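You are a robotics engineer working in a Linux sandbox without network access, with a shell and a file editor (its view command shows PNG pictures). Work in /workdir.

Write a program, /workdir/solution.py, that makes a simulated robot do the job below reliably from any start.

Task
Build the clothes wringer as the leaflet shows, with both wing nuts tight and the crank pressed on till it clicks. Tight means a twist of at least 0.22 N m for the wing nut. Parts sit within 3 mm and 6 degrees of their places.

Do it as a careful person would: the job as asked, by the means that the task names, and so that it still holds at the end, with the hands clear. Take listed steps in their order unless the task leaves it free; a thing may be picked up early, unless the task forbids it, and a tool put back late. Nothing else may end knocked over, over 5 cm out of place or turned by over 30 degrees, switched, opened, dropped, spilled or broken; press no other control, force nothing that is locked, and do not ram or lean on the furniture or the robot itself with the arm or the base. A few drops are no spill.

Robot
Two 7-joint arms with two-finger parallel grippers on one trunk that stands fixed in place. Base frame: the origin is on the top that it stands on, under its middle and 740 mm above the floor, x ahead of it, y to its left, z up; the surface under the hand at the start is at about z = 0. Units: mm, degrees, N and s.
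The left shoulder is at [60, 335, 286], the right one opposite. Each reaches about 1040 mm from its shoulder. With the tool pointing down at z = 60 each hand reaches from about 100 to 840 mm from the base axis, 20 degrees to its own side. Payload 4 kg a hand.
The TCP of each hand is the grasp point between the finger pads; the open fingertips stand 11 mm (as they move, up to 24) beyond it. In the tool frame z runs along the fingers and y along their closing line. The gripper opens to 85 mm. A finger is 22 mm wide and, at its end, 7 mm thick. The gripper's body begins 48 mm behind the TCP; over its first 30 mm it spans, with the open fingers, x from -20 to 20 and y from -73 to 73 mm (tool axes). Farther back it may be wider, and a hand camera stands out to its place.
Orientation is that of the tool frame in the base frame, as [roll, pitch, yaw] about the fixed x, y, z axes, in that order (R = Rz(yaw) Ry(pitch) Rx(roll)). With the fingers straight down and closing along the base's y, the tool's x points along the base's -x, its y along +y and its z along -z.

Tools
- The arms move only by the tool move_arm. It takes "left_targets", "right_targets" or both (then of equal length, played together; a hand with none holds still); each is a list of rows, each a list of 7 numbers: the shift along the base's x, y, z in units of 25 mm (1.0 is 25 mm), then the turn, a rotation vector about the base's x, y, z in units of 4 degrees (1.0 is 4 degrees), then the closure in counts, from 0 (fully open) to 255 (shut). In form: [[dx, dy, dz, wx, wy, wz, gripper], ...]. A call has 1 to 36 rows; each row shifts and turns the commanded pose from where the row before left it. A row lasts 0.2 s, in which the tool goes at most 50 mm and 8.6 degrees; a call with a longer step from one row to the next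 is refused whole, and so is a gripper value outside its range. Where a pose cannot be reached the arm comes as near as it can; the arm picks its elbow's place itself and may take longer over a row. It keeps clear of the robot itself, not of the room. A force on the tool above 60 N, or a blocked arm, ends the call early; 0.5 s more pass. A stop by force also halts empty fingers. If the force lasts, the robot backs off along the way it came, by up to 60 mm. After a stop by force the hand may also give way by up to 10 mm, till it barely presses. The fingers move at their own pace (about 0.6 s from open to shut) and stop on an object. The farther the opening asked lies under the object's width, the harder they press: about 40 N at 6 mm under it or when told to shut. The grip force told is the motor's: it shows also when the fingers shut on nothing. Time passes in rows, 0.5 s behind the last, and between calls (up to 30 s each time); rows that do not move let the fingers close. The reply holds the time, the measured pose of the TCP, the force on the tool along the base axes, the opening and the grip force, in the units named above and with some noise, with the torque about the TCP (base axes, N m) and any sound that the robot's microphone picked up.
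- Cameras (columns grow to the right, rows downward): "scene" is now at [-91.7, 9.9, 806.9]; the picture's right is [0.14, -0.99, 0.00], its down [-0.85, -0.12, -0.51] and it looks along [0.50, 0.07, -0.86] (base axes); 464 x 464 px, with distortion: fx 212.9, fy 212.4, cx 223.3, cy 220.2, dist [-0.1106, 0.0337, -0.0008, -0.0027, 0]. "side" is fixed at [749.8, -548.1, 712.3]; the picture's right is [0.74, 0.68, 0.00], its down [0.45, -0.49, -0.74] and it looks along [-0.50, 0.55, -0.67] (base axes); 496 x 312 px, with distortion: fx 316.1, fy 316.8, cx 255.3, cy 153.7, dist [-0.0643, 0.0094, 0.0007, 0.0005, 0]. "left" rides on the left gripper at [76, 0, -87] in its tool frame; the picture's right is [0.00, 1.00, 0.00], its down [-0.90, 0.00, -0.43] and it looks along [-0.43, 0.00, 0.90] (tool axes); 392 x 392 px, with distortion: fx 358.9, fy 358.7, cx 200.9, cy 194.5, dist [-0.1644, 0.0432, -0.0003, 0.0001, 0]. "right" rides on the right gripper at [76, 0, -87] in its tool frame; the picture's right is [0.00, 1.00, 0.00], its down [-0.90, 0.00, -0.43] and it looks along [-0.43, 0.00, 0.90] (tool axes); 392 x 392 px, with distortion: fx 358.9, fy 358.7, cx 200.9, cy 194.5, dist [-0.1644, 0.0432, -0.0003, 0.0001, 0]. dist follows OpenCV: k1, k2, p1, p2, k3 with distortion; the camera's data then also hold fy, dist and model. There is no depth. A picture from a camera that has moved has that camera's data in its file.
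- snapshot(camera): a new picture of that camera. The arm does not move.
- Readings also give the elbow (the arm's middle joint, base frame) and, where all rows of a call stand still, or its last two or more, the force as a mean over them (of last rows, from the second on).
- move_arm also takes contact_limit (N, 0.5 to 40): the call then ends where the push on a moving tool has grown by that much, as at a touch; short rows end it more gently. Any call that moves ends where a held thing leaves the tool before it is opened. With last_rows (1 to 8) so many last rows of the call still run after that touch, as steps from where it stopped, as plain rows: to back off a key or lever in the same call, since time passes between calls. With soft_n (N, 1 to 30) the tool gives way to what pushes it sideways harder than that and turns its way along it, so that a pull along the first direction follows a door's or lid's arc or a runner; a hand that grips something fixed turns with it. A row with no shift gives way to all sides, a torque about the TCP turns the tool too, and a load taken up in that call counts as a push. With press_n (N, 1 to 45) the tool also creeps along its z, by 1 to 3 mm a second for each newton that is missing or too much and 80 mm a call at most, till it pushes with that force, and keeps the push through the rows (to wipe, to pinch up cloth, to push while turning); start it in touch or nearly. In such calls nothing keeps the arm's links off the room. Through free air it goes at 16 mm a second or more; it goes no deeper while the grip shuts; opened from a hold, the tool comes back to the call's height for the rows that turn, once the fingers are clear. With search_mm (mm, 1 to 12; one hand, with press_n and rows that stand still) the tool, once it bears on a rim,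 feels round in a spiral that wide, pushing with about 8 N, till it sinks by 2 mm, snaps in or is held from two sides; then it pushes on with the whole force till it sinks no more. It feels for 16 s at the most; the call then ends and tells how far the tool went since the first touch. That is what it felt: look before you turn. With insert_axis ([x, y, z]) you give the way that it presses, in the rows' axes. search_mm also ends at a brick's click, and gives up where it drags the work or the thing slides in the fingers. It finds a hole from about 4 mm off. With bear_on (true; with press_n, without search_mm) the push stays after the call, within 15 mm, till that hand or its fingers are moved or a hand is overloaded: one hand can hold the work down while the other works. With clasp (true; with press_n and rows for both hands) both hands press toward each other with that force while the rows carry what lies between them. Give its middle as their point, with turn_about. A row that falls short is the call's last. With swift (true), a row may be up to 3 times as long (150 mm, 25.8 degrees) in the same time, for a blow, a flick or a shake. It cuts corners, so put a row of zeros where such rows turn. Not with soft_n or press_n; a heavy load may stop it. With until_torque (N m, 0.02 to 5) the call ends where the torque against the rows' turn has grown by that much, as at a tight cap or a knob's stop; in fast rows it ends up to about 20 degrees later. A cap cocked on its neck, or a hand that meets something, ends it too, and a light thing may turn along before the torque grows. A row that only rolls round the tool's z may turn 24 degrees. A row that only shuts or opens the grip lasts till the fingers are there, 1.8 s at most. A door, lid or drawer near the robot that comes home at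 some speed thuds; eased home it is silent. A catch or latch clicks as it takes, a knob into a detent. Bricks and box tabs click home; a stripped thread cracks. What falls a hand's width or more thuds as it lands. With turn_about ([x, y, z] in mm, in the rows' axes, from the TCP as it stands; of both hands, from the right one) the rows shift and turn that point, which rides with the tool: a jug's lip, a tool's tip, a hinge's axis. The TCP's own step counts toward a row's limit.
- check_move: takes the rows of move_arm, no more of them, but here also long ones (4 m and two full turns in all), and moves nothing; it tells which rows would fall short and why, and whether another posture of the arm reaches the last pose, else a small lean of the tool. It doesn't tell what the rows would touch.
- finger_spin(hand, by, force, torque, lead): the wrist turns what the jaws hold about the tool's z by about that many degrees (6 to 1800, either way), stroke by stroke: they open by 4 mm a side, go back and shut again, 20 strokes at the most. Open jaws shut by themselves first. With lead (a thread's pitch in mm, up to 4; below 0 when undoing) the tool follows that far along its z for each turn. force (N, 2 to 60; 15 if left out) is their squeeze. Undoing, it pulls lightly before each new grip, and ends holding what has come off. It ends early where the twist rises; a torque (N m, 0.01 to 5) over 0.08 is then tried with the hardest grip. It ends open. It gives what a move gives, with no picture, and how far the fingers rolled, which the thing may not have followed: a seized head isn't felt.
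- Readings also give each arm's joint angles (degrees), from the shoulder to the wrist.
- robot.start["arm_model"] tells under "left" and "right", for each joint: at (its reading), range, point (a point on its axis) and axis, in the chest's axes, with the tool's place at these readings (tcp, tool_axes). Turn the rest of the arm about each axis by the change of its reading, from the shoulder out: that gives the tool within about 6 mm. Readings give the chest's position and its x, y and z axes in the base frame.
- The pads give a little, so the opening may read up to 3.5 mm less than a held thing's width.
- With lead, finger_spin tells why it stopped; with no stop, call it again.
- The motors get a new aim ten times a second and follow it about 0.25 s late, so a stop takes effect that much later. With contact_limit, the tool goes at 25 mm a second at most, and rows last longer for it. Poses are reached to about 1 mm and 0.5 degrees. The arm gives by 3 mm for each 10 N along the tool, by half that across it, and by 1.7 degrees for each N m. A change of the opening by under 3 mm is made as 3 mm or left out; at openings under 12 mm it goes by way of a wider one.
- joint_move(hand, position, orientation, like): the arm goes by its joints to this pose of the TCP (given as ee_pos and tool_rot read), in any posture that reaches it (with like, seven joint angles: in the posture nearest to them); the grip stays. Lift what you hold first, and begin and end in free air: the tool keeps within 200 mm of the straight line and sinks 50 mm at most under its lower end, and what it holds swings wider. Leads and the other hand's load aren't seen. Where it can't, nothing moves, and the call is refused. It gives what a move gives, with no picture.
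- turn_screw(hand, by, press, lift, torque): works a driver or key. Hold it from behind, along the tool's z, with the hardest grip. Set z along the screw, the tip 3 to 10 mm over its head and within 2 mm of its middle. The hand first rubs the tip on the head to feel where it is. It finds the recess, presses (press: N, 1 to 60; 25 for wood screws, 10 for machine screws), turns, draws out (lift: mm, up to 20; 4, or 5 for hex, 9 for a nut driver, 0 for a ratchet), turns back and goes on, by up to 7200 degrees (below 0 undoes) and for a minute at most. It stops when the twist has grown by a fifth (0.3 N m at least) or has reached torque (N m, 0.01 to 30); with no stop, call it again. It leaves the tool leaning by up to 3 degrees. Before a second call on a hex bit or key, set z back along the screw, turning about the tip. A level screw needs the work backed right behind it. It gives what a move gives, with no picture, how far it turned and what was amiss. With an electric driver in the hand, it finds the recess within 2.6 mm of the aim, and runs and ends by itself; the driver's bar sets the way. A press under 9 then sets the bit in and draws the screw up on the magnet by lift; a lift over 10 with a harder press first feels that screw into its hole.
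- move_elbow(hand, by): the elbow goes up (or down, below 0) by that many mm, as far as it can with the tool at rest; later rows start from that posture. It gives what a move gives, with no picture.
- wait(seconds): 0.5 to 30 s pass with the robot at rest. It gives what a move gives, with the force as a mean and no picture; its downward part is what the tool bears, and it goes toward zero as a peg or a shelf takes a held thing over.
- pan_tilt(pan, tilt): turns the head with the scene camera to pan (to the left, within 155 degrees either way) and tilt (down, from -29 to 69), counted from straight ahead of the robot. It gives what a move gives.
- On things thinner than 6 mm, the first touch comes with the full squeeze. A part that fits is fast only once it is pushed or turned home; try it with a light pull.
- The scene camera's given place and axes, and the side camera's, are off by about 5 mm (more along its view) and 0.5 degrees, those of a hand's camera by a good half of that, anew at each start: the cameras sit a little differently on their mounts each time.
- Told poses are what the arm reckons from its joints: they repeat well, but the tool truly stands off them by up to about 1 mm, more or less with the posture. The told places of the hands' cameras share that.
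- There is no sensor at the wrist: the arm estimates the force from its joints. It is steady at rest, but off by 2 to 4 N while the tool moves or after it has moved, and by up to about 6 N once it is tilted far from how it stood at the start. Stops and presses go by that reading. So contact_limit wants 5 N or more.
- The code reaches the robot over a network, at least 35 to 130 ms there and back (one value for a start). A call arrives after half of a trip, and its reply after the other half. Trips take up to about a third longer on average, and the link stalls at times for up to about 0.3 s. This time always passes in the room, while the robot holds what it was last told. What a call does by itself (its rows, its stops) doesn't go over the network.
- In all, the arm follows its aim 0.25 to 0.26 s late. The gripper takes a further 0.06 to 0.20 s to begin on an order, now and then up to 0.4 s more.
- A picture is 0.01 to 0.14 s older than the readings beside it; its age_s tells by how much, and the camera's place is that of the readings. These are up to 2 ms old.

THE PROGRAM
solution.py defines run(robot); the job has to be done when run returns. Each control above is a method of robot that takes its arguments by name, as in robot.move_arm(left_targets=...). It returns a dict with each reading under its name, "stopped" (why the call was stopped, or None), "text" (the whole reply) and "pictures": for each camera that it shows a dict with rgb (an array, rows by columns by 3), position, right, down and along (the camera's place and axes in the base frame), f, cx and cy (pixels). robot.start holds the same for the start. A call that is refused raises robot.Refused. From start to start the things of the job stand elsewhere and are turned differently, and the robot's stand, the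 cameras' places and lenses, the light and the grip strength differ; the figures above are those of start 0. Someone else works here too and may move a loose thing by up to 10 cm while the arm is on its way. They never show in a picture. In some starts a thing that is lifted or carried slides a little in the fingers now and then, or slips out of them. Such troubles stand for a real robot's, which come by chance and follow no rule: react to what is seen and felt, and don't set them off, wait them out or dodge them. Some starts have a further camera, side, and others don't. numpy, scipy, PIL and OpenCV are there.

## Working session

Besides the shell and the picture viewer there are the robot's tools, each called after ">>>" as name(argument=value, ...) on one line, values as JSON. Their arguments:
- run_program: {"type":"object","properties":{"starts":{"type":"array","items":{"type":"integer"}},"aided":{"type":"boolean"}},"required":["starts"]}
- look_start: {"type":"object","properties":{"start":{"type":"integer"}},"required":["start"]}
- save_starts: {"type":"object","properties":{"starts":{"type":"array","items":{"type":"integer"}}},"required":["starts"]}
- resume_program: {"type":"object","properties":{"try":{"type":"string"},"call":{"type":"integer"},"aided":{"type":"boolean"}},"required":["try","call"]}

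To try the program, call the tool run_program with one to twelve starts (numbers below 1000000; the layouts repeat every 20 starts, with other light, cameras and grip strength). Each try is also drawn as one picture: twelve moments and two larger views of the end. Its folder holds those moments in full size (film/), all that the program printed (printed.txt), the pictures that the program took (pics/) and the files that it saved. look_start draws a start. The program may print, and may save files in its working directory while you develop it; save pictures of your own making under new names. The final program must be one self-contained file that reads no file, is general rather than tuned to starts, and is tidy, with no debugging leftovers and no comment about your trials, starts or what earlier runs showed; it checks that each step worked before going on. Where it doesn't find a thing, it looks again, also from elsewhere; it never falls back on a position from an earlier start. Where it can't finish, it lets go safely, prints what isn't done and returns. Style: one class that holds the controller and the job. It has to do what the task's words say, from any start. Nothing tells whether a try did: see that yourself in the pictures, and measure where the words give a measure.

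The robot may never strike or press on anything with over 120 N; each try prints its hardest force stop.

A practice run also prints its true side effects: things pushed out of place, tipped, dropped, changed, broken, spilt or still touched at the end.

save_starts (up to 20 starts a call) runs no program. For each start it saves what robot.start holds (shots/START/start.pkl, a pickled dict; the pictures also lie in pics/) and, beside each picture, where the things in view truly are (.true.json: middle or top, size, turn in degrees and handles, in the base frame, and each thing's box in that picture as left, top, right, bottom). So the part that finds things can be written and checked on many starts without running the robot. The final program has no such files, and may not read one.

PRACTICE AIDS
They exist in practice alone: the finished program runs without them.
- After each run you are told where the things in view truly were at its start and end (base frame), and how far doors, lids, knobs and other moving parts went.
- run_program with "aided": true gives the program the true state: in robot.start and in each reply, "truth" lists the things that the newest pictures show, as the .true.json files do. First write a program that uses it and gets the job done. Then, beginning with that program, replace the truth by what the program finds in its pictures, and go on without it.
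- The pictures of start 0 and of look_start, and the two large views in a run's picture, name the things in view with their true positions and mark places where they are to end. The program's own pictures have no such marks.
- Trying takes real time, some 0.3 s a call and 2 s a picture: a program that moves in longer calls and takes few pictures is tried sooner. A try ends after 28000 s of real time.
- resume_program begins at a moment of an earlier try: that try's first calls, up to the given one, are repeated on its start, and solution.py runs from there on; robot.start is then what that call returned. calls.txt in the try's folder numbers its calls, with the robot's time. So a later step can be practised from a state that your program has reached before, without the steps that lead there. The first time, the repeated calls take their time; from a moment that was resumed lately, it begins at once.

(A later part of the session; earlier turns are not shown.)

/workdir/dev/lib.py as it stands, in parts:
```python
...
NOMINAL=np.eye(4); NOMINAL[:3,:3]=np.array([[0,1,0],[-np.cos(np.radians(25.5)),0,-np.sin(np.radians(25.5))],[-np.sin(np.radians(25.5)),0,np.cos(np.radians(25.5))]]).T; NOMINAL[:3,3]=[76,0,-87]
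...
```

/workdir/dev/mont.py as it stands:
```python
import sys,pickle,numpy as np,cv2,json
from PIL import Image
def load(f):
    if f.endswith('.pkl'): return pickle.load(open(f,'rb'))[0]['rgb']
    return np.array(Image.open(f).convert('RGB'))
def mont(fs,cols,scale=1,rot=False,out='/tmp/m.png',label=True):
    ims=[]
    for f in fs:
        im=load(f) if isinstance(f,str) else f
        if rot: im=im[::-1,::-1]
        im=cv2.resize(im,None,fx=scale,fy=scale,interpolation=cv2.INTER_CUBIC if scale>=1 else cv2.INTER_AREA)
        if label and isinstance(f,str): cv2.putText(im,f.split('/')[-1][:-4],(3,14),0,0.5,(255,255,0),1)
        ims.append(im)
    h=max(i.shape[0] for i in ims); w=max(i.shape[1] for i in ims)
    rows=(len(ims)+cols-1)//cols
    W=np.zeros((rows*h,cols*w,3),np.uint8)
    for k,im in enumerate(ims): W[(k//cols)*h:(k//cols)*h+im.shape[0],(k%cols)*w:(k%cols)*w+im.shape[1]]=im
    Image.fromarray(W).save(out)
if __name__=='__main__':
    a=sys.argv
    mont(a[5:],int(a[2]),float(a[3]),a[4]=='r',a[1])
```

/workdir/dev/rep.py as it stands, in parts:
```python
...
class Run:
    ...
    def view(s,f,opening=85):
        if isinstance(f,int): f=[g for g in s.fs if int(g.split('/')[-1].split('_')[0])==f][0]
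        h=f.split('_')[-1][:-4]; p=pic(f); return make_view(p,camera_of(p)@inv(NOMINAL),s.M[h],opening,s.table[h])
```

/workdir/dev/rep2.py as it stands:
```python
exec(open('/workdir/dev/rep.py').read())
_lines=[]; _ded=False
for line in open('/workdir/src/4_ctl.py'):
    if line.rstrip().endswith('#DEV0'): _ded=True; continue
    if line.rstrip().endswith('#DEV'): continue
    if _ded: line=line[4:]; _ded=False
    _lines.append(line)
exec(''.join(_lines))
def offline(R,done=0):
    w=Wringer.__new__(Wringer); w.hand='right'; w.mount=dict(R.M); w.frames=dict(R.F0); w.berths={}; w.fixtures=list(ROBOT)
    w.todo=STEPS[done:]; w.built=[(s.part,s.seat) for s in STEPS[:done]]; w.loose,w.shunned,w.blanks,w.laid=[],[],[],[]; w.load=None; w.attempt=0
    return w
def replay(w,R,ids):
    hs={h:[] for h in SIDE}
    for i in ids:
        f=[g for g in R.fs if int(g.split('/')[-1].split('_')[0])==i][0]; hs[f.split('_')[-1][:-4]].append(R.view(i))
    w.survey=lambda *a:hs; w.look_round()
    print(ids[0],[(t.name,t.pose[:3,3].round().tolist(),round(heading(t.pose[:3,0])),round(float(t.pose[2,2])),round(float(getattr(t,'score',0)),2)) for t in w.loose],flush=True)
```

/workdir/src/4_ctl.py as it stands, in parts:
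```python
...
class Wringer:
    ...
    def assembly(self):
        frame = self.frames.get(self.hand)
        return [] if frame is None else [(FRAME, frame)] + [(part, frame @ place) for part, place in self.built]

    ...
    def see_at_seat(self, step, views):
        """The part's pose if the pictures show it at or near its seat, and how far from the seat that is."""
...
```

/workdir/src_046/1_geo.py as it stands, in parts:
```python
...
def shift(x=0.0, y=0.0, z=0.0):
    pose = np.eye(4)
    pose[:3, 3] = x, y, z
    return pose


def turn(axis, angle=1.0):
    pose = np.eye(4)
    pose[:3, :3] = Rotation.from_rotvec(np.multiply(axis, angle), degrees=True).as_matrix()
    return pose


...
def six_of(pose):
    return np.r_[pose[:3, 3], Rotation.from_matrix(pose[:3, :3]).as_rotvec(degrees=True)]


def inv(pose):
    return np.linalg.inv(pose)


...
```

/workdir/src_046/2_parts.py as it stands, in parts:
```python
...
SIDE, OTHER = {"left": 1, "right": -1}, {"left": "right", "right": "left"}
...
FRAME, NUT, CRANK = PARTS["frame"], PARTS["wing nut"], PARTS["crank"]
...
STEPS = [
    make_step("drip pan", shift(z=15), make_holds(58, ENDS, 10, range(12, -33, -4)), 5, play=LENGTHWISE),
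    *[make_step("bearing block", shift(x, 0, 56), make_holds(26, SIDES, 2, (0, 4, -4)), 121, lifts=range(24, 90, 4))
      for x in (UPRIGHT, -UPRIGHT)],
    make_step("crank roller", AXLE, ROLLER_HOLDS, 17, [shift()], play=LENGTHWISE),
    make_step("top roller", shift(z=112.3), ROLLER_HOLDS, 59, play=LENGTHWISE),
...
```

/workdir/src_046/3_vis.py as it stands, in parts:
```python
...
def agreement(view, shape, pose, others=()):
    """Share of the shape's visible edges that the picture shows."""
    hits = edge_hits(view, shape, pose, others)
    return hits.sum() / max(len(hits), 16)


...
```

```bash
cd /workdir; cat src/1_geo.py | sed -n 1,116p; sed -n 1,367p src/2_parts.py | cut -c1-130
```

```text
"""Builds the clothes wringer with two arms and their hand cameras."""
from contextlib import suppress
from functools import cache
from itertools import product, takewhile
from types import SimpleNamespace

import cv2
import numpy as np
from scipy.spatial import ConvexHull
from scipy.spatial.transform import Rotation

X, Y, Z = np.eye(3)


# ---------------------------------------------------------------- poses (4 x 4, mm and degrees)

def shift(x=0.0, y=0.0, z=0.0):
    pose = np.eye(4)
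    pose[:3, 3] = x, y, z
    return pose


def turn(axis, angle=1.0):
    pose = np.eye(4)
    pose[:3, :3] = Rotation.from_rotvec(np.multiply(axis, angle), degrees=True).as_matrix()
    return pose


def nudge(six):
    """Pose from a shift and a rotation vector."""
    return shift(*six[:3]) @ turn(six[3:])


def about(pose, six):
    """The pose shifted and turned about its own origin, along the base's axes."""
    return shift(*(pose[:3, 3] + six[:3])) @ turn(six[3:]) @ shift(*-pose[:3, 3]) @ pose


def six_of(pose):
    return np.r_[pose[:3, 3], Rotation.from_matrix(pose[:3, :3]).as_rotvec(degrees=True)]


def inv(pose):
    return np.linalg.inv(pose)


def apply(pose, points):
    return np.asarray(points, float) @ pose[:3, :3].T + pose[:3, 3]


def norm(v):
    return np.linalg.norm(v, axis=-1)


def heading(v):
    return np.degrees(np.arctan2(v[1], v[0]))


def level(pose):
    """The pose with its z axis upright."""
    return shift(*pose[:3, 3]) @ turn(Z, heading(pose[:3, 0]))


def wrap(angle, period=360.0):
    return (angle + period / 2) % period - period / 2


# ---------------------------------------------------------------- shapes made of convex solids

def box(x, y, z):
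    return np.array([(a, b, c) for a in x for b in y for c in z], float)


def lathe(axis, profile, at=(0, 0, 0), sides=24):
    """Round solid about a coordinate axis; the profile lists (place on the axis, radius)."""
    angle = np.arange(sides) * 2 * np.pi / sides
    rings = [np.c_[np.full(sides, s), r * np.cos(angle), r * np.sin(angle)] for s, r in profile]
    return np.roll(np.vstack(rings), axis, axis=1) + at


def slab(axis, span, outline):
    """A convex outline in the other two coordinates, drawn out along a coordinate axis."""
    return np.array([np.insert(np.array(p, float), axis, s) for s in span for p in outline])


def mirrored(solids, *signs):
    return list(solids) + [s * sign for sign in signs for s in solids]


def depth_in(planes, points):
    """How far the points lie inside the deepest solid (negative outside)."""
    return np.max([-(points @ p[:, :3].T + p[:, 3]).max(-1) for p in planes], axis=0)


def make_shape(solids, spacing=2.5, rounded=(0, 0, 0)):
    """Bounding planes of the solids and sample points on their edges, save those along the direction rounded."""
    planes, samples = [], []
    for corners in solids:
        hull = ConvexHull(corners)
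        normal = hull.equations[:, :3]
        planes.append(np.unique(hull.equations.round(5), axis=0))
        for i, neighbours in enumerate(hull.neighbors):
            for k, j in enumerate(neighbours):
                if j > i and normal[i] @ normal[j] < 0.9999:
                    a, b = corners[np.delete(hull.simplices[i], k)]
                    count = max(1, round(norm(b - a) / spacing))
                    for t in (np.arange(count) + 0.5) / count:
                        samples.append(np.r_[a + t * (b - a), (b - a) / norm(b - a), normal[i], normal[j]])
    point, tangent, face_a, face_b = np.split(np.array(samples), 4, axis=1)
    sharp = (face_a * face_b).sum(1) < 0.85
    angle = (np.arange(12) + 0.5)[:, None, None] * np.pi / 6
    ring = point + 0.2 * (np.cos(angle) * face_a + np.sin(angle) * np.cross(tangent, face_a))
    filled = (depth_in(planes, ring) > 0).sum(0)
    keep = (filled < 12) & ~(sharp & (filled == 6)) & (abs(tangent @ rounded) < 0.9)
    return SimpleNamespace(planes=planes, point=point[keep], tangent=tangent[keep], face_a=face_a[keep],
                           face_b=face_b[keep], sharp=sharp[keep], corners=np.vstack(solids))


# ---------------------------------------------------------------- the wringer's parts and the hand

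HALF_TURN = turn(Z, 180)
DOWN = np.diag([-1.0, 1.0, -1.0, 1.0])
SIDE, OTHER = {"left": 1, "right": -1}, {"left": "right", "right": "left"}
TRAVEL = 290.0
MEETING = (420, 0, 430)  # where one hand passes a part to the other
UPRIGHT, STUD_Y, FRAME_TOP, STUD_TOP = 95.0, 18.0, 165.8, 202.0
FLOORS = (3.0, 35.0, 70.0, 110.0, 146.0, 182.0)  # heights at which loose parts are looked for
LEVELS = np.array([0.0, 4.0, 11.5, 16.8, 182.0])  # table, tray, the frame's foot, drip pan, top bar
OUTLINE_POINTS = 233
ASKEW = 3.0  # the cost of putting a part down in a way that leaves it to be turned over


def frame_solids():
    cheek = slab(0, (88.4, 101.6), [(6.85, 11.5), (37.3, 11.5), (27.9, FRAME_TOP), (9.45, FRAME_TOP), (6.85, 160.8)])
    sill = box((88.4, 101.6), (-6.85, 6.85), (11.5, 44))
    stud = lathe(2, [(FRAME_TOP, 3.8), (STUD_TOP, 3.8)], (UPRIGHT, STUD_Y, 0))
    return [box((-122, 122), (-55, 55), (2, 11.5))] + mirrored([cheek, cheek * [1, -1, 1], sill, stud], [-1, -1, 1])


def pan_solids():
    walls = [slab(axis, (-half, half),
                  [(inner, 0), (inner + 0.5, 0), (inner + 2.3, 3.5), (inner + 2.3, 22), (inner, 22)])
             for axis, half, inner in ((0, 70, 27), (1, 24.3, 72.8))]
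    return [box((-72.8, 72.8), (-27, 27), (0, 2))] + mirrored(walls, [-1, -1, 1])


def block_solids(half):
    flange = box((8.15, 12.6), (-12.8, 12.8), (-half, half))
    return [box((-8.15, 8.15), (-6, 6), (-half, half))] + mirrored([flange], [-1, 1, 1])


ROLLER = [lathe(0, [(-79.7, 18.5), (-78.2, 20), (78.2, 20), (79.7, 18.5)], sides=32)]
COLLAR = lathe(0, [(122.3, 9), (127.5, 9)])


def shaft(end):
    return lathe(0, [(-110, 5), (end, 5)])


def spring_solids():
    def leaf(a, b, half):
        return slab(1, (-half, half), [a, b, (b[0], b[1] + 3.5), (a[0], a[1] + 3.5)])
    arm = [leaf((18, 13.6), (50.5, 8.4), 13), leaf((50.5, 8.4), (84.8, 0.5), 13), leaf((84.8, 0), (106, 0), 5.6)]
    return [leaf((-18, 13.6), (18, 13.6), 13)] + mirrored(arm, [-1, 1, 1])


def bar_solids():
    hole_rims = lathe(2, [(-0.3, 4.65), (16.3, 4.65)], (UPRIGHT, STUD_Y, 0), 16)
    return [box((-110, 110), (-29, 29), (0, 16))] + mirrored([hole_rims], [-1, -1, 1])


def nut_solids():
    wing = slab(1, (-1.8, 1.8), [(7.2, 2.6), (11.5, 2.6), (19.5, 12.2), (19.9, 21.1), (12.9, 22.7), (7.2, 12)])
    bore_rim = lathe(2, [(11, 4.3), (12.3, 4.3)], sides=12)
    return [lathe(2, [(0, 9), (12, 9)]), bore_rim] + mirrored([wing], [-1, 1, 1])


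def crank_solids():
    handle = lathe(0, [(25, 6.9), (32.3, 10.2), (63.8, 12.3), (70, 7.9)], (0, 0, -47.9))
    return [lathe(0, [(0, 11.85), (25, 11.85)]), box((16.2, 25), (-6.1, 6.1), (-54.2, -9)), handle]


def tip_reach(opening):
    """How far the fingertips stand beyond the TCP."""
    return np.sqrt(57.15 ** 2 - (opening / 2 - 5.2) ** 2) - 32.4


def pad_solids(opening):
    tip = tip_reach(opening)
    outline = [(-10.9, tip - 37.3), (10.9, tip - 37.3), (10.9, tip - 3.3), (8.1, tip), (-8.1, tip), (-10.9, tip - 3.3)]
    return mirrored([slab(1, (opening / 2, opening / 2 + 6.6), outline)], [1, -1, 1])


def finger_solids(opening):
    tip, inner = tip_reach(opening), opening / 2
    links = np.vstack([box((-13.5, 13.5), (inner, inner + 14), [tip - 37]),
                       box((-20, 20), (inner, max(inner + 31, 62)), [-48])])
    return mirrored([box((-11, 11), (inner, inner + 7.5), (tip - 37, tip)), links], [1, -1, 1])


@cache
def hand_shape(opening):
    tip, inner = tip_reach(opening), opening / 2
    knuckle = np.array([min(63 + inner / 4, 68), -67 - inner / 2])
    links = slab(0, (-13.5, 13.5), [(inner, tip - 37), (inner + 14, tip - 37), (inner + 31.5, tip - 46), knuckle,
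                                    knuckle - (4, 7), (inner, -60)])
    return make_shape(mirrored([finger_solids(opening)[0], links], [1, -1, 1]) + [
        box((-20, 20), (-42, 42), (-95, -42)), lathe(2, [(-90, 38), (-170, 46), (-350, 50)], sides=12),
        box((-53, -30), (-25, 25), (-118, -78)), box((58, 102), (-25, 25), (-115, -80)),
        box((0, 84), (-45, 45), (-160, -110))], 6)


@cache
def finger_shape(opening):
    """The fingers with a margin, as they hide things from the hand's camera."""
    return make_shape([solid + np.sign(solid - solid.mean(0)) * [1, 0.5, 1] for solid in finger_solids(opening)], 50)


def gap(a, pose_a, b, pose_b):
    """About how far apart two shapes are, up to 30; negative where they overlap."""
    between = inv(pose_a) @ pose_b
    nearest = 30.0
    for shape, points in ((a, apply(between, b.point)), (b, apply(inv(between), a.point))):
        points = points[np.all((points > shape.corners.min(0) - 30) & (points < shape.corners.max(0) + 30), axis=1)]
        if len(points):
            nearest = min(nearest, -depth_in(shape.planes, points).max())
    return nearest


def grounded(shape, pose):
    """The pose raised or lowered till the shape touches the level z = 0."""
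    return shift(z=-apply(pose, shape.corners)[:, 2].min()) @ pose


def make_rest(shape, body, up):
    """A way to lie on a level top, with points on and around the body for matching its outline."""
    pose = grounded(shape, turn(Rotation.align_vectors([Z], [up])[0].as_rotvec(degrees=True)))
    corners = apply(pose, np.vstack(body))
    low, high = corners.min(0), corners.max(0)
    margin = 4 + 0.04 * norm(high - low)
    lattice = np.arange(OUTLINE_POINTS)[:, None] * [1, 144, 0] / OUTLINE_POINTS % 1
    spots = (low - margin + lattice * (high - low + 2 * margin)) * [1, 1, 0]
    columns = spots[:, None] + np.arange(high[2], 0, -1.0)[:, None] * Z
    filled = depth_in(shape.planes[:len(body)], apply(inv(pose), columns)) > -0.3
    points, on = columns[np.arange(OUTLINE_POINTS), filled.argmax(1)], filled.any(1)
    points[~on, 2] = np.median(points[on, 2])
    return SimpleNamespace(pose=pose, points=points, on=on, radius=norm((high - low)[:2]) / 2,
                           middle=points[on].mean(0))


def make_part(body, colours, ups=(Z,), trim=(), **edges):
    """A shape with the tints of its body (see tint), points inside the body, and the directions that can point up
    when it lies loose, the usual one first."""
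    part = make_shape([*body, *trim], **edges)
    part.colours = np.array(colours)
    part.rests = [make_rest(part, body, up) for up in ups]
    part.radius = part.rests[0].radius
    points = np.random.default_rng(0).uniform(np.vstack(body).min(0), np.vstack(body).max(0), (4000, 3))
    part.core = points[depth_in(part.planes[:len(body)], points) > 0.4][:200]
    return part


WOOD = np.array([(0.0, 0.0, 0.1), (0.05, -0.08, -0.4)])
PAPER = [(-0.14, 0.2, 0.25), (-0.14, 0.2, -0.2)]
GLARE = (-0.23, 0.29, 0.8)
GREEN = [(-0.42, 0.12, -0.25), (-0.27, 0.08, -0.5)]
BRASS = [(0.08, -0.47, -0.1), (0.0, -0.35, 0.45), (-0.17, -0.12, 0.75), (-0.21, 0.22, 0.8)]
PARTS = {
    "frame": make_part(frame_solids(), GREEN),
    "drip pan": make_part(pan_solids(), [(-0.18, 0.25, 0.0), (-0.18, 0.27, 0.55), GLARE], (Z, -Z, Y), rounded=Z),
    "bearing block": make_part(block_solids(11), BRASS, (Z, X, Y), spacing=1.5),
    "crank roller": make_part(ROLLER, [(-0.14, 0.13, 0.5), GLARE], trim=[shaft(146), COLLAR]),
    "top roller": make_part(ROLLER, [(0.42, 0.07, -0.3), (0.25, 0.1, 0.0)], trim=[shaft(110)]),
    "pressure block": make_part(block_solids(14), [(0.11, 0.07, -0.6), (0.05, 0.15, -0.25)], (Z, X, Y), spacing=1.5),
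    "leaf spring": make_part(spring_solids(), [(-0.25, 0.38, -0.45), (-0.22, 0.33, 0.1)], (Z, -Z, Y)),
    "top bar": make_part(bar_solids(), [(0.16, -0.13, -0.05), (0.1, 0.03, 0.25), (-0.05, 0.16, 0.4), GLARE],
                         (Z, -Z, Y)),
    "wing nut": make_part(nut_solids(), BRASS, (Z, (0.32, 0.95, 0), (-0.32, 0.95, 0), (0, 0.85, -0.53)), spacing=1.5),
    "crank": make_part(crank_solids()[:2], GREEN, [(0.09, side, 0.055) for side in (1, -1)], crank_solids()[2:],
                       spacing=1.5),
}
FRAME, NUT, CRANK = PARTS["frame"], PARTS["wing nut"], PARTS["crank"]
STUD = make_shape([lathe(2, [(0, 3.8), (20, 3.8)])], 1.0)
SPIGOT = make_shape([COLLAR, lathe(0, [(127.5, 6), (144.8, 6), (146, 4.9)])], 1.0)
LEAFLET = make_shape([slab(1, (-215, 215), [(-5, 0), (192, 0), (134, 268)])], 10)
ROBOT = [(make_shape([box((-30, 45), (-30, 30), (0, 800))], 10), shift()),
         *[(make_shape([lathe(2, [(0, 48), (300, 48)], sides=12)], 10), shift(60, y)) for y in (335, -335)],
         (make_shape([box((-300, 900), (-900, 900), (-100, 0))], 200), shift())]


# ---------------------------------------------------------------- the steps of the leaflet

def make_holds(width, yaws, depth, offsets=(0,), leans=(10, 20, 0, -10, -20), lying=shift(), cost=0.0):
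    """Tool poses in a part's own frame, with the fingertips at a depth and at an offset toward the camera.
    A positive lean makes the camera look more steeply down. The first offset and lean are the best."""
    return [SimpleNamespace(
        tool=lying @ turn(Z, yaw) @ shift(-offset, 0, depth) @ DOWN @ turn(Y, lean) @ shift(z=-tip_reach(width)),
        width=width, squeeze=8, cost=cost + abs(offset - offsets[0]) / 150 + abs(lean - leans[0]) / 100)
        for yaw, offset, lean in product(yaws, offsets, leans)]


def make_pinches(width, at, across=Y, offsets=(0,), cost=0.0):
    """Holds from all round, with the fingertips at a point and closing along a direction."""
    lying = shift(*at) @ turn(Rotation.align_vectors([across], [Y])[0].as_rotvec(degrees=True))
    return [hold for lean in range(-180, 180, 15)
            for hold in make_holds(width, ENDS, 0, offsets, [lean], lying, cost)]


def block_pinches(half):
    return [hold for width, across in ((26, X), (26, Y), (2 * half, Z))
            for hold in make_pinches(width, (0, 0, 0), across)]


def make_lies(name, rolls=(), pitches=(), upright=1):
    """Poses in which a part can be let go on a level top, each with a cost: upright, tilted so little that it
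    settles upright, or, as the last choice, in another way that it can rest."""
    part = PARTS[name]
    tilts = [turn(axis, sign * angle) for axis, angles in ((X, rolls), (Y, pitches))
             for angle in angles for sign in (1, -1)]
    return ([(0.0 if i < upright else ASKEW, rest.pose) for i, rest in enumerate(part.rests)]
            + [(1.3 - tilt[2, 2], grounded(part, tilt)) for tilt in tilts])


def make_step(name, seat, holds, catch, turns=(shift(), HALF_TURN), lifts=(0,), axis=Z, guide=None,
              ways=(shift(),), play=(1.5, 1.5, 1.5, 1, 1, 1), proof=(0.5, 0.3)):
    """A part and its seat in the frame. It goes in along the axis with one of the turns, and the fit gets close at
    the distance catch. lifts are heights from which it may slide home by itself; guide is a (shape, place in the
    frame) to aim by. Once in, it is looked for at each of the ways from its seat, give or take the play;
    proof is the least share of its edges and of its colour that has to show."""
    return SimpleNamespace(name=name, part=PARTS[name], seat=seat, holds=holds, catch=catch, turns=turns,
                           lifts=lifts, axis=axis, guide=guide, ways=ways, play=play, proof=proof)


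ENDS, SIDES = (0, 180), (90, 270)
AXLE = shift(z=72.7)
ROLLER_PLAY = 4.0
LENGTHWISE = (5, 1.5, 1.5, 1, 1, 1)
NUT_SEAT, NUT_THREAD, NUT_FORK = 182.0, 8.0, 22.0
ROLLER_HOLDS = make_holds(40, ENDS, -9, (20, 12, 4, -4, -12, -20, -28))
NUT_HOLDS = make_holds(40, SIDES, 5, leans=(0, 10, -10, 20, -20))
CRANK_HOLDS = [make_holds(9, [180 + 90 * side], -5, leans=[0], cost=tip / 70,
                          lying=shift(20.6, 0, -24.6) @ turn(X, side * (90 - tip)))[0]
               for side in (1, -1) for tip in (0, 4, 7)]
CRANK_ROLLS = (46, 56)  # the clamped roller tends to rest every 22.5 degrees, so the first lets the crank hang straight
HANDLE, HANDLE_HOLD = (56, 0, -47.9), make_holds(24, [180], -5, leans=[0])[0]
ROLLED_HOLDS = [hold for roll, depth in product(range(-45, 46, 15), (-9, -3))
                for hold in make_holds(40, ENDS, depth, (0, 20, -20, 40, -40), (0, 20, -20), lying=turn(X, roll))]
FACE_HOLDS = [hold for depth, aside, lean in ((3.5, 0, 0), (5.3, 5.5, 18), (5.3, -5.5, -18)) for up in (90, -90)
              for hold in make_holds(12, ENDS, depth, [aside], [lean], lying=shift(z=6) @ turn(X, up))]
HANDLING = {  # for a part that lies awkwardly: the holds to take it by, and the ways to put it down
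    "drip pan": (make_pinches(58, (0, 0, 11), Y, (0, 30, -30, 58, -58))
                 + [hold for y in (16, -16) for hold in make_pinches(22, (0, y, 11), Z, (0, 40, -40))],
                 make_lies("drip pan", (25, 45, 60))),
    "bearing block": (block_pinches(11), make_lies("bearing block", [20], [20]) + [(0.0, shift(z=11) @ turn(X, 180))]),
    "crank roller": (ROLLED_HOLDS, make_lies("crank roller", (15, 30, 45))),
    "top roller": (ROLLED_HOLDS, make_lies("top roller", (15, 30, 45))),
    "pressure block": (block_pinches(14),
                       make_lies("pressure block", [20], [20]) + [(0.0, shift(z=14) @ turn(X, 180))]),
    "leaf spring": ([hold for z in (5, 12.5) for hold in make_pinches(26, (0, 0, z), Y, (0, 30, -30, 60, -60))]
                    + make_pinches(4, (0, 0, 15.3), Z), make_lies("leaf spring", (20, 40))),
    "top bar": (make_pinches(58, (0, 0, 8), Y, (0, 40, -40, 90, -90))
                + [hold for y in (12, -12) for hold in make_pinches(16, (0, y, 8), Z, (0, 40, -40))],
                make_lies("top bar", (25, 45, 60))),
    "wing nut": (FACE_HOLDS + make_pinches(18, (0, 0, 5), cost=1) + make_pinches(40, (0, 0, 12), X, cost=2),
                 make_lies("wing nut", [37])),
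    "crank": ([hold for roll in range(-60, 61, 30) for hold in make_pinches(24, (12, 0, 0), turn(X, roll)[:3, 2])]
              + make_pinches(22, (45, 0, -47.9), Z), make_lies("crank", upright=2)),
}
STEPS = [
    make_step("drip pan", shift(z=15), make_holds(58, ENDS, 10, range(12, -33, -4)), 5, play=LENGTHWISE),
    *[make_step("bearing block", shift(x, 0, 56), make_holds(26, SIDES, 2, (0, 4, -4)), 121, lifts=range(24, 90, 4))
      for x in (UPRIGHT, -UPRIGHT)],
    make_step("crank roller", AXLE, ROLLER_HOLDS, 17, [shift()], play=LENGTHWISE),
    make_step("top roller", shift(z=112.3), ROLLER_HOLDS, 59, play=LENGTHWISE),
    *[make_step("pressure block", shift(x, 0, 131.5), make_holds(26, SIDES, 5, (0, 4, -4)), 49)
      for x in (UPRIGHT, -UPRIGHT)],
    make_step("leaf spring", shift(z=145.5), make_holds(26, ENDS, 5, (10, 0, -10)), 21, play=LENGTHWISE),
    make_step("top bar", shift(z=166), make_holds(58, ENDS, 5, (15, 5), (20, 10, 0, -10)), 36),
    *[make_step("wing nut", shift(*stud, NUT_SEAT + NUT_THREAD), NUT_HOLDS, 12, [turn(Z, a) for a in range(0, 360, 20)],
                guide=(STUD, shift(*stud, NUT_SEAT)), play=(0.5, 0.5, 2, 0.3, 0.3, 8),
                ways=[shift(z=z) @ turn(Z, a) for z in (-1, -6) for a in range(0, 180, 20)])
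      for stud in ((UPRIGHT, STUD_Y), (-UPRIGHT, -STUD_Y))],
    make_step("crank", AXLE @ shift(128.2), CRANK_HOLDS, 18,
              [turn(X, side * roll) for roll in CRANK_ROLLS for side in (1, -1)], axis=X,
              guide=(SPIGOT, AXLE), play=(2.5, 1.5, 0.3, 6, 6, 0.5), proof=(0.56, 0.05),
              ways=[turn(X, a) for a in range(-96, 97, 8)]),
]
POKES = [(0, 0), (1, 0), (-1, 0), (0, 1), (0, -1), (2, 0), (-2, 0), (1.2, 1.2), (-1.2, -1.2), (1.2, -1.2),
         (-1.2, 1.2), (0, 2), (0, -2), (3, 0), (-3, 0)]


@cache
def firm_holds(name):
    """Those of a part's HANDLING holds in which both pads bear on it and the rest of the hand is clear of it."""
    def firm(hold):
        x, y, z = apply(inv(hold.tool), PARTS[name].point).T
        between = y[(abs(x) < 10) & (abs(z - tip_reach(hold.width) + 18) < 15)]
        return (len(between) and min(between.max(), -between.min()) > hold.width / 2 - 2.5
                and gap(hand_shape(hold.width + 11), hold.tool, PARTS[name], shift()) > 2.5)

    return list(filter(firm, HANDLING[name][0]))


def rough_holds(thing):
    """Holds from any direction on a part that is hemmed in; it turns between the pads as they shut."""
    part, holds = thing.part, []
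    points, core = apply(thing.pose, part.point), apply(thing.pose, part.core)
    spots = [core[abs(part.core[:, 0] - x) < 20].mean(0) for x in ((0, 35, -35, 65, -65) if part.radius > 60 else [0])]
    for spot, yaw, lean, roll in product(spots, range(0, 360, 20), (0, 30, -30), (0, 15, -15)):
        tip = shift(*spot - 3 * Z) @ turn(Z, yaw) @ DOWN @ turn(Y, lean) @ turn(X, roll)
        x, y, _ = apply(inv(tip), points).T
        y = y[abs(x) < 12]
        width = round(np.ptp(y))
        if width < 73:
            tool = tip @ shift(0, y.min() + width / 2, -tip_reach(0.75 * width))
            lowest = apply(tool, box((-9, 9), (-width / 2 - 7, width / 2 + 7), [tip_reach(0.75 * width)]))[:, 2].min()
            tool = shift(z=max(points[:, 2].min() + 1.5 - lowest, 0)) @ tool
            x, _, z = apply(inv(tool), core).T
            share = np.mean(z[abs(x) < 12] < tip_reach(width))
            if share > 0.25:
                holds.append(SimpleNamespace(tool=inv(thing.pose) @ tool, width=width, squeeze=width,
                                             cost=1 - share + width / 40 + norm(spot - thing.middle) / 60))
    return holds


# ---------------------------------------------------------------- the arms' reach

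def lean_of(pose):
    """Rotation vector that leans a tool from pointing straight down to this pose."""
    axis = np.cross(-Z, pose[:3, 2])
    return axis / max(norm(axis), 1e-9) * np.degrees(np.arctan2(norm(axis), -pose[2, 2]))


def yaw_of(pose):
    return heading((turn(-lean_of(pose)) @ pose @ DOWN)[:3, 0])


def tool_at(point, yaw, lean=(0, 0, 0)):
    return shift(*point) @ turn(lean) @ turn(Z, yaw) @ DOWN


def overhead(point, yaw):
    """The tool pose at which the hand's camera is at the point and looks straight down."""
    return tool_at(point, yaw) @ turn(Y, 25) @ shift(-76, 0, 87)


def wrist_from_shoulder(hand, pose):
    return apply(pose, [0, 0, -310]) - [60, 332 * SIDE[hand], 286]


def easy_yaw(hand, pose):
    """The yaw at which the last joint is near the middle of its range."""
    return heading(wrist_from_shoulder(hand, pose)) + 175 * SIDE[hand]


def strain(hand, pose):
    """How awkward a pose is for the arm: about 1 where a joint reaches its end or the arm nears the robot."""
    wrist = wrist_from_shoulder(hand, pose)
    span = norm(wrist)
    if not 250 < span < 705:
        return 10.0
    out = np.r_[wrist[:2], 0] / norm(wrist[:2])
    pitch = np.arcsin(wrist[2] / span) - np.arccos((span ** 2 + 314 ** 2 - 421 ** 2) / (2 * span * 314))
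    bend = np.degrees(np.arccos((np.cos(pitch) * out + np.sin(pitch) * Z) @ pose[:3, 2]))
    roll = abs(wrap(yaw_of(pose) - easy_yaw(hand, pose)))
    shoulder = np.array([60, 332 * SIDE[hand]])
    to_mast = norm(shoulder + np.clip(-shoulder @ out[:2], 0, norm(wrist[:2])) * out[:2])
    to_body = max(min(to_mast, norm(wrist[:2] + [0, 2 * shoulder[1]]) - 35), 75)
    return (roll / 200) ** 6 + (bend / 115) ** 16 + (235 / span) ** 10 + (span / 720) ** 12 + (95 / to_body) ** 10


def effort(hand, pose):
    """How awkward it is to come down to a pose, and to work at its lean."""
    if pose[2, 2] > -0.3:
        return 10.0
    raised = shift(z=max(TRAVEL - pose[2, 3], 0)) @ pose
    return strain(hand, pose) + 0.15 * min(strain(hand, raised), 3) + 0.6 * (1 + pose[2, 2])


def backed(tool, distance):
    """The tool moved up, as far as that slides its pads along what is between them."""
    way = Z - tool[2, 1] * tool[:3, 1]
    return shift(*distance * way / norm(way)) @ tool
```

```bash
cd /workdir; P=runs/046_start510/pics; python3 dev/mont.py /tmp/m.png 5 0.75 n $(for i in 301 306 312 318 322 325 334 338 342 346 350 354 360 371 373 379; do ls $P/${i}_*.png; done); python3 dev/mont.py /tmp/m2.png 5 0.75 n $(for i in 417 422 427 433 438 443 449 453 456 464 467 473 477 481 485 489 493 505 510 515; do ls $P/${i}_*.png; done)
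```

```text
(no output)
```

View /tmp/m.png

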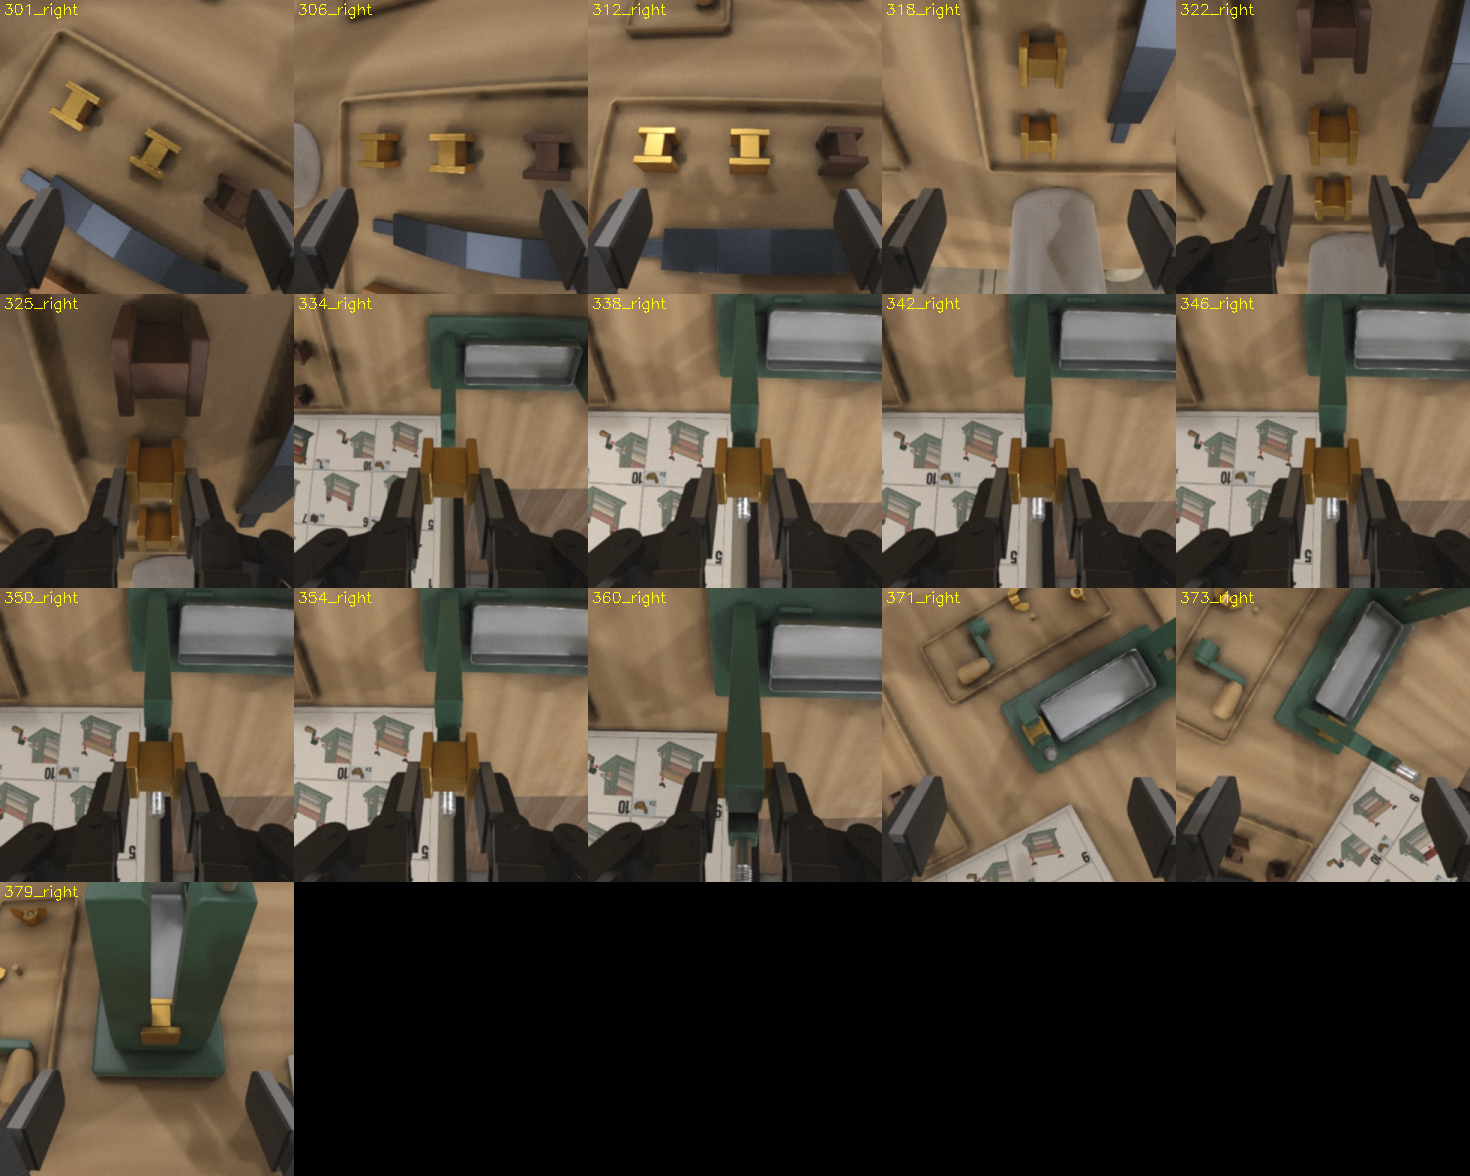

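View /tmp/m2.png

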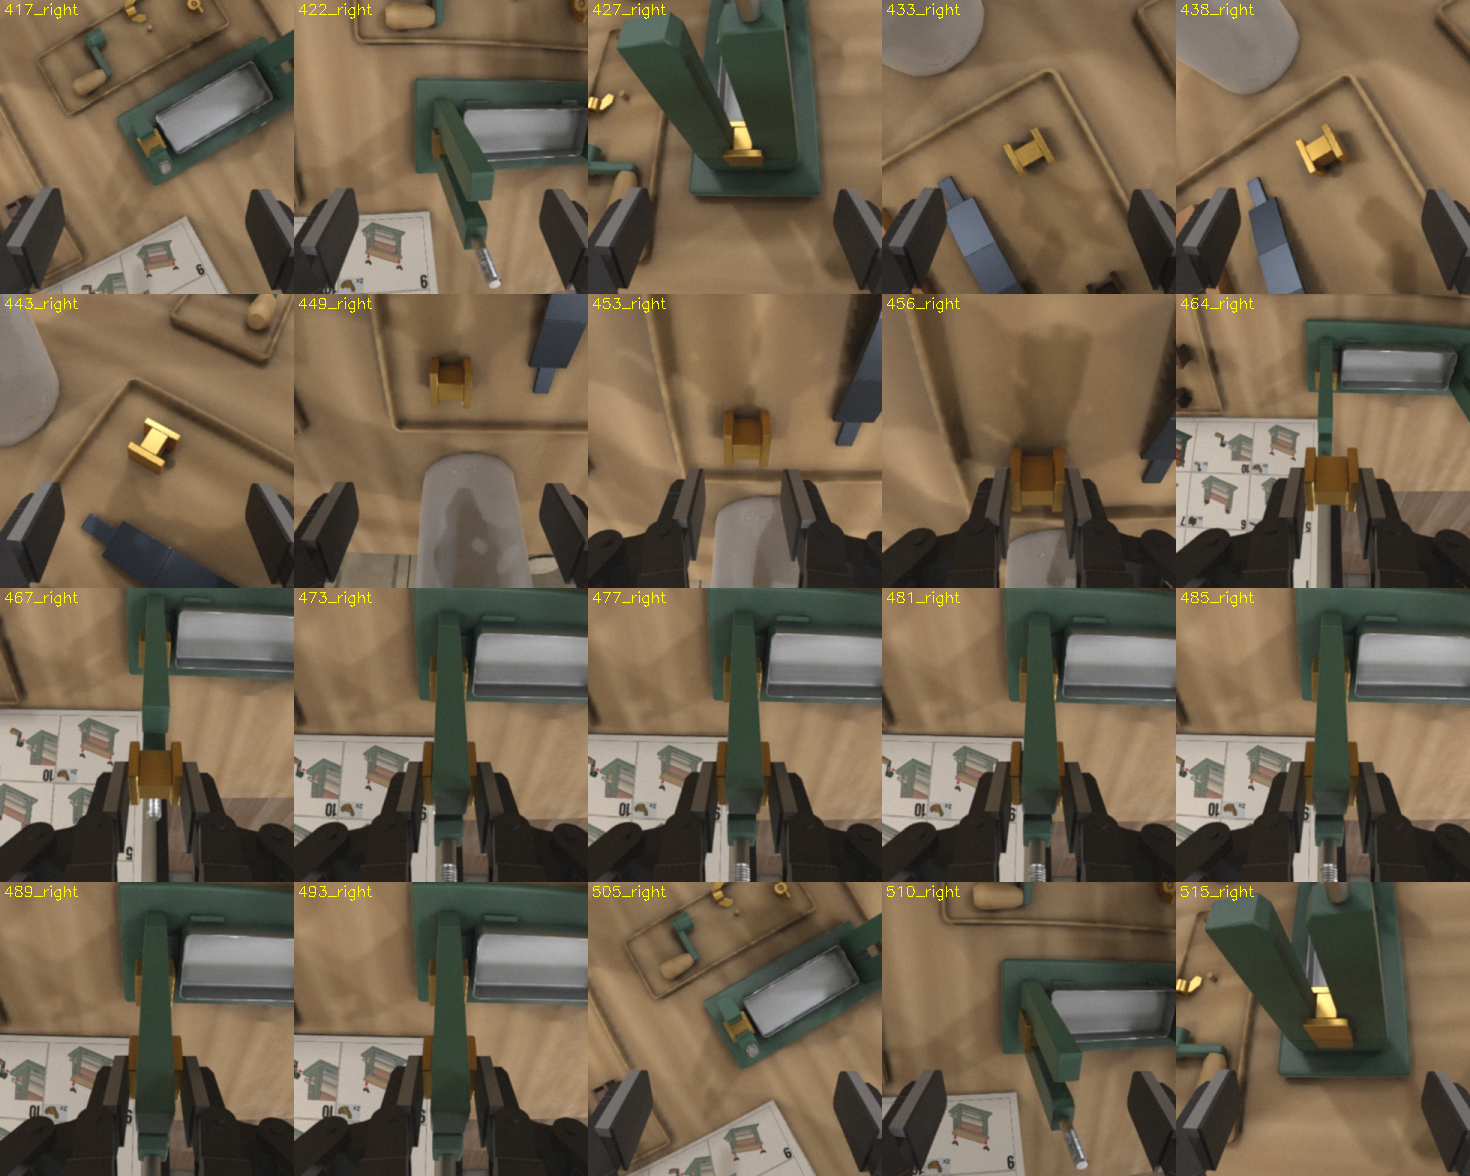

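```bash
cd /workdir; cat dev/lib.py; grep -n "510" -A18 dev/e046.txt | head -40; cat > dev/t_510.py <<'E'
exec(open('/workdir/dev/rep2.py').read())
np.set_printoptions(suppress=True,precision=2,linewidth=160)
R=Run('046_start510', shift(323,-7,0)@turn(Z,-90))
for h in SIDE: print(h, six_of(inv(NOMINAL)@R.M[h]), six_of(R.F0[h]))
w=offline(R,1)
for ids in ([371,373,379],[417,422,427]):
    vs=[R.view(i) for i in ids]
    print([round(agreement(v,FRAME,w.frames['right'],w.assembly()[1:]),2) for v in vs])
    print(w.see_at_seat(STEPS[1],vs))
E
OMP_NUM_THREADS=1 python3 dev/t_510.py; P=runs/046_start510/pics; python3 dev/mont.py /tmp/m.png 4 0.9 n $(for i in 010 015 024 029 034 038 043 048 058 063 068; do ls $P/${i}_*.png; done)
```

```text
import sys,pickle,json,glob,os,time
sys.path.insert(0,'/workdir/dev')
from mont import mont
import re
_src=''.join(open(f'/workdir/src/{f}').read() for f in ('1_geo.py','0_dev.py','2_parts.py','3_vis.py'))
exec(_src)
def log(*a): print(*a)
SETS=['/workdir/runs/006_start3','/workdir/runs/006_start16']+[f'/workdir/runs/007_start{s}' for s in (12,25,49,77,104,131)]
NOMINAL=np.eye(4); NOMINAL[:3,:3]=np.array([[0,1,0],[-np.cos(np.radians(25.5)),0,-np.sin(np.radians(25.5))],[-np.sin(np.radians(25.5)),0,np.cos(np.radians(25.5))]]).T; NOMINAL[:3,3]=[76,0,-87]
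CAL=pickle.load(open('/workdir/dev/cal.pkl','rb'))
TABLE={D+h[:4]:tint(np.median(np.vstack([pickle.load(open(f'{D}/{h}_s{i}.pkl','rb'))[0]['rgb'].reshape(-1,3) for i in (0,1)]),0)) for D in SETS for h in SIDE}
def V(f,cal=None):
    p,o=pickle.load(open(f,'rb'))[:2]
    tool=camera_of(p)@inv(NOMINAL)
    v=make_view(p,tool,NOMINAL if cal is None else NOMINAL@nudge(cal[3:9]),85,TABLE.get(f.rsplit('/',1)[0]+f.rsplit('/',1)[1][:4],np.array([.22,-.33,4.8]))); v.name=f; v.truth=o.get('truth'); return v
def L(D,h,n,cal=True): return V(f'{D}/{h}_{n}.pkl' if os.path.exists(f'{D}/{h}_{n}.pkl') else f'{D}/{n}.pkl',CAL[D,h] if cal else None)
def O(f):
    """a view saved by overlay"""
    d=pickle.load(open(f,'rb')) if isinstance(f,str) else f
    v=make_view(dict(rgb=d['rgb'],f=d['focal'][0],fy=d['focal'][1],cx=d['centre'][0],cy=d['centre'][1],dist=d['dist']),d['tool'],inv(d['tool'])@d['camera'],d.get('opening',85),d.get('table',np.array([.22,-.33,4.8]))); v.poses=d['poses']; v.name=f; return v
def truth(d,name=None): return [t for t in json.load(open(d+'/truth.json')) if name in (None,t['name'])]
def draw(view,items,scale=3,crop=None,raw=False,gain=1.0):
    im=cv2.resize((view.rgb*gain).clip(0,255).astype(np.uint8),None,fx=scale,fy=scale,interpolation=cv2.INTER_CUBIC)
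    allp=[]
    for it in items:
        _,px,nn=seen_edges(view,*it)
        allp.append(px)
        if not raw:
            for q in px: cv2.circle(im,tuple(int(round(x)) for x in (q+0.5)*scale-0.5),1,(0,255,255),-1)
    if crop:
        c=(np.vstack(allp).min(0)+np.vstack(allp).max(0))/2*scale if sum(map(len,allp)) else np.array(im.shape[1::-1])/2
        im=cv2.getRectSubPix(im,(crop,crop),tuple(np.round(c)))
    return im[::-1,::-1].copy()
def ortho(view,pose,u,v,res=6,grid=10,gain=1.0):
    U,W=np.meshgrid(np.arange(u[0],u[1],1/res),np.arange(v[1],v[0],-1/res))
    im=sample(view.rgb,project(view,apply(pose,np.stack([U,W,0*U],-1)))); im=(im*gain).clip(0,255).astype(np.uint8)
    for a in range(int(np.ceil(u[0]/grid))*grid,int(u[1]),grid):
        x=int(round((a-u[0])*res)); im[::6,x]=(0,255,255); cv2.putText(im,str(a),(x+2,12),0,0.4,(255,255,255),1)
    for b in range(int(np.ceil(v[0]/grid))*grid+grid*(v[0]%grid==0),int(v[1]),grid):
        y=int(round((v[1]-b)*res)); im[y,::6]=(0,255,255); cv2.putText(im,str(b),(0,y-2),0,0.4,(255,255,255),1)
    return im
7:510: 323 -7 -90; 323 -6 26 91; 322 87 56 90; 322 87 132 -90; 323 -103 56 90; 323 -103 132 -90; 323 -27 73 -180; 322 -9 112 0; 324 -8 154 90; 322 -6 174 90; 341 -102 193 -79; 304 88 193 177; 323 -172 49 1
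8-511: 336 -50 -90; 336 -50 26 90; 338 -145 56 90; 338 -145 132 90; 336 46 56 -90; 336 45 133 -90; 336 -32 73 0; 336 -51 112 0; 337 -50 155 90; 336 -51 174 90; 318 45 193 -5; 355 -145 193 -80; 336 113 50 166
9-513: 397 105 -100; 397 105 26 -100; 380 12 56 -100; 380 11 132 -100; 380 12 56 -100; 412 198 132 80; 393 87 73 170; 397 105 112 -10; 397 104 155 -99; 397 106 174 80; 398 8 193 -76; 395 202 193 30; 368 -56 49 -8
10-515: 389 1 95; 390 2 26 94; 397 -93 56 95; 397 -93 132 -85; 382 96 56 -85; 382 97 133 95; 388 19 73 4; 388 2 112 5; 390 2 155 95; 390 1 174 94; 363 95 193 12; 414 -92 193 95; 377 163 50 165
11-517: 368 -40 -85; 368 -39 26 95; 377 -134 56 95; 360 55 133 -85; 360 55 56 -85; 377 -134 132 95; 366 -22 73 4; 367 -40 112 5; 368 -39 155 95; 367 -40 174 95; 341 53 193 -5; 394 -133 193 -83; 354 122 50 171
12-527: 371 28 -85; 372 28 26 95; 380 -67 56 95; 362 123 132 -85; 362 122 56 -85; 380 -66 132 -85; 369 45 73 5; 370 30 112 5; 371 28 154 95; 372 27 174 95; 397 -65 193 -75; 344 120 193 34; 356 190 49 -175
left [-1.02  0.86  2.94 -0.06  0.07  0.02] [325.03  -5.8    0.     0.     0.   -89.27]
right [-1.75 -0.07  1.6   0.02 -0.16 -0.31] [322.68  -7.27   0.     0.     0.   -89.62]
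[np.float64(0.51), np.float64(0.41), np.float64(0.24)]
(array([[  0.01,   1.  ,   0.01, 326.36],
       [ -1.  ,   0.01,  -0.01, -96.86],
       [ -0.01,  -0.01,   1.  ,  52.28],
       [  0.  ,   0.  ,   0.  ,   1.  ]]), np.float64(6.288651041037637))
[np.float64(0.44), np.float64(0.34), np.float64(0.28)]
(array([[   0.02,    1.  ,    0.01,  325.44],
       [  -1.  ,    0.02,   -0.01, -100.42],
       [  -0.01,   -0.01,    1.  ,   60.65],
       [   0.  ,    0.  ,    0.  ,    1.  ]]), np.float64(5.093540152321537))
```

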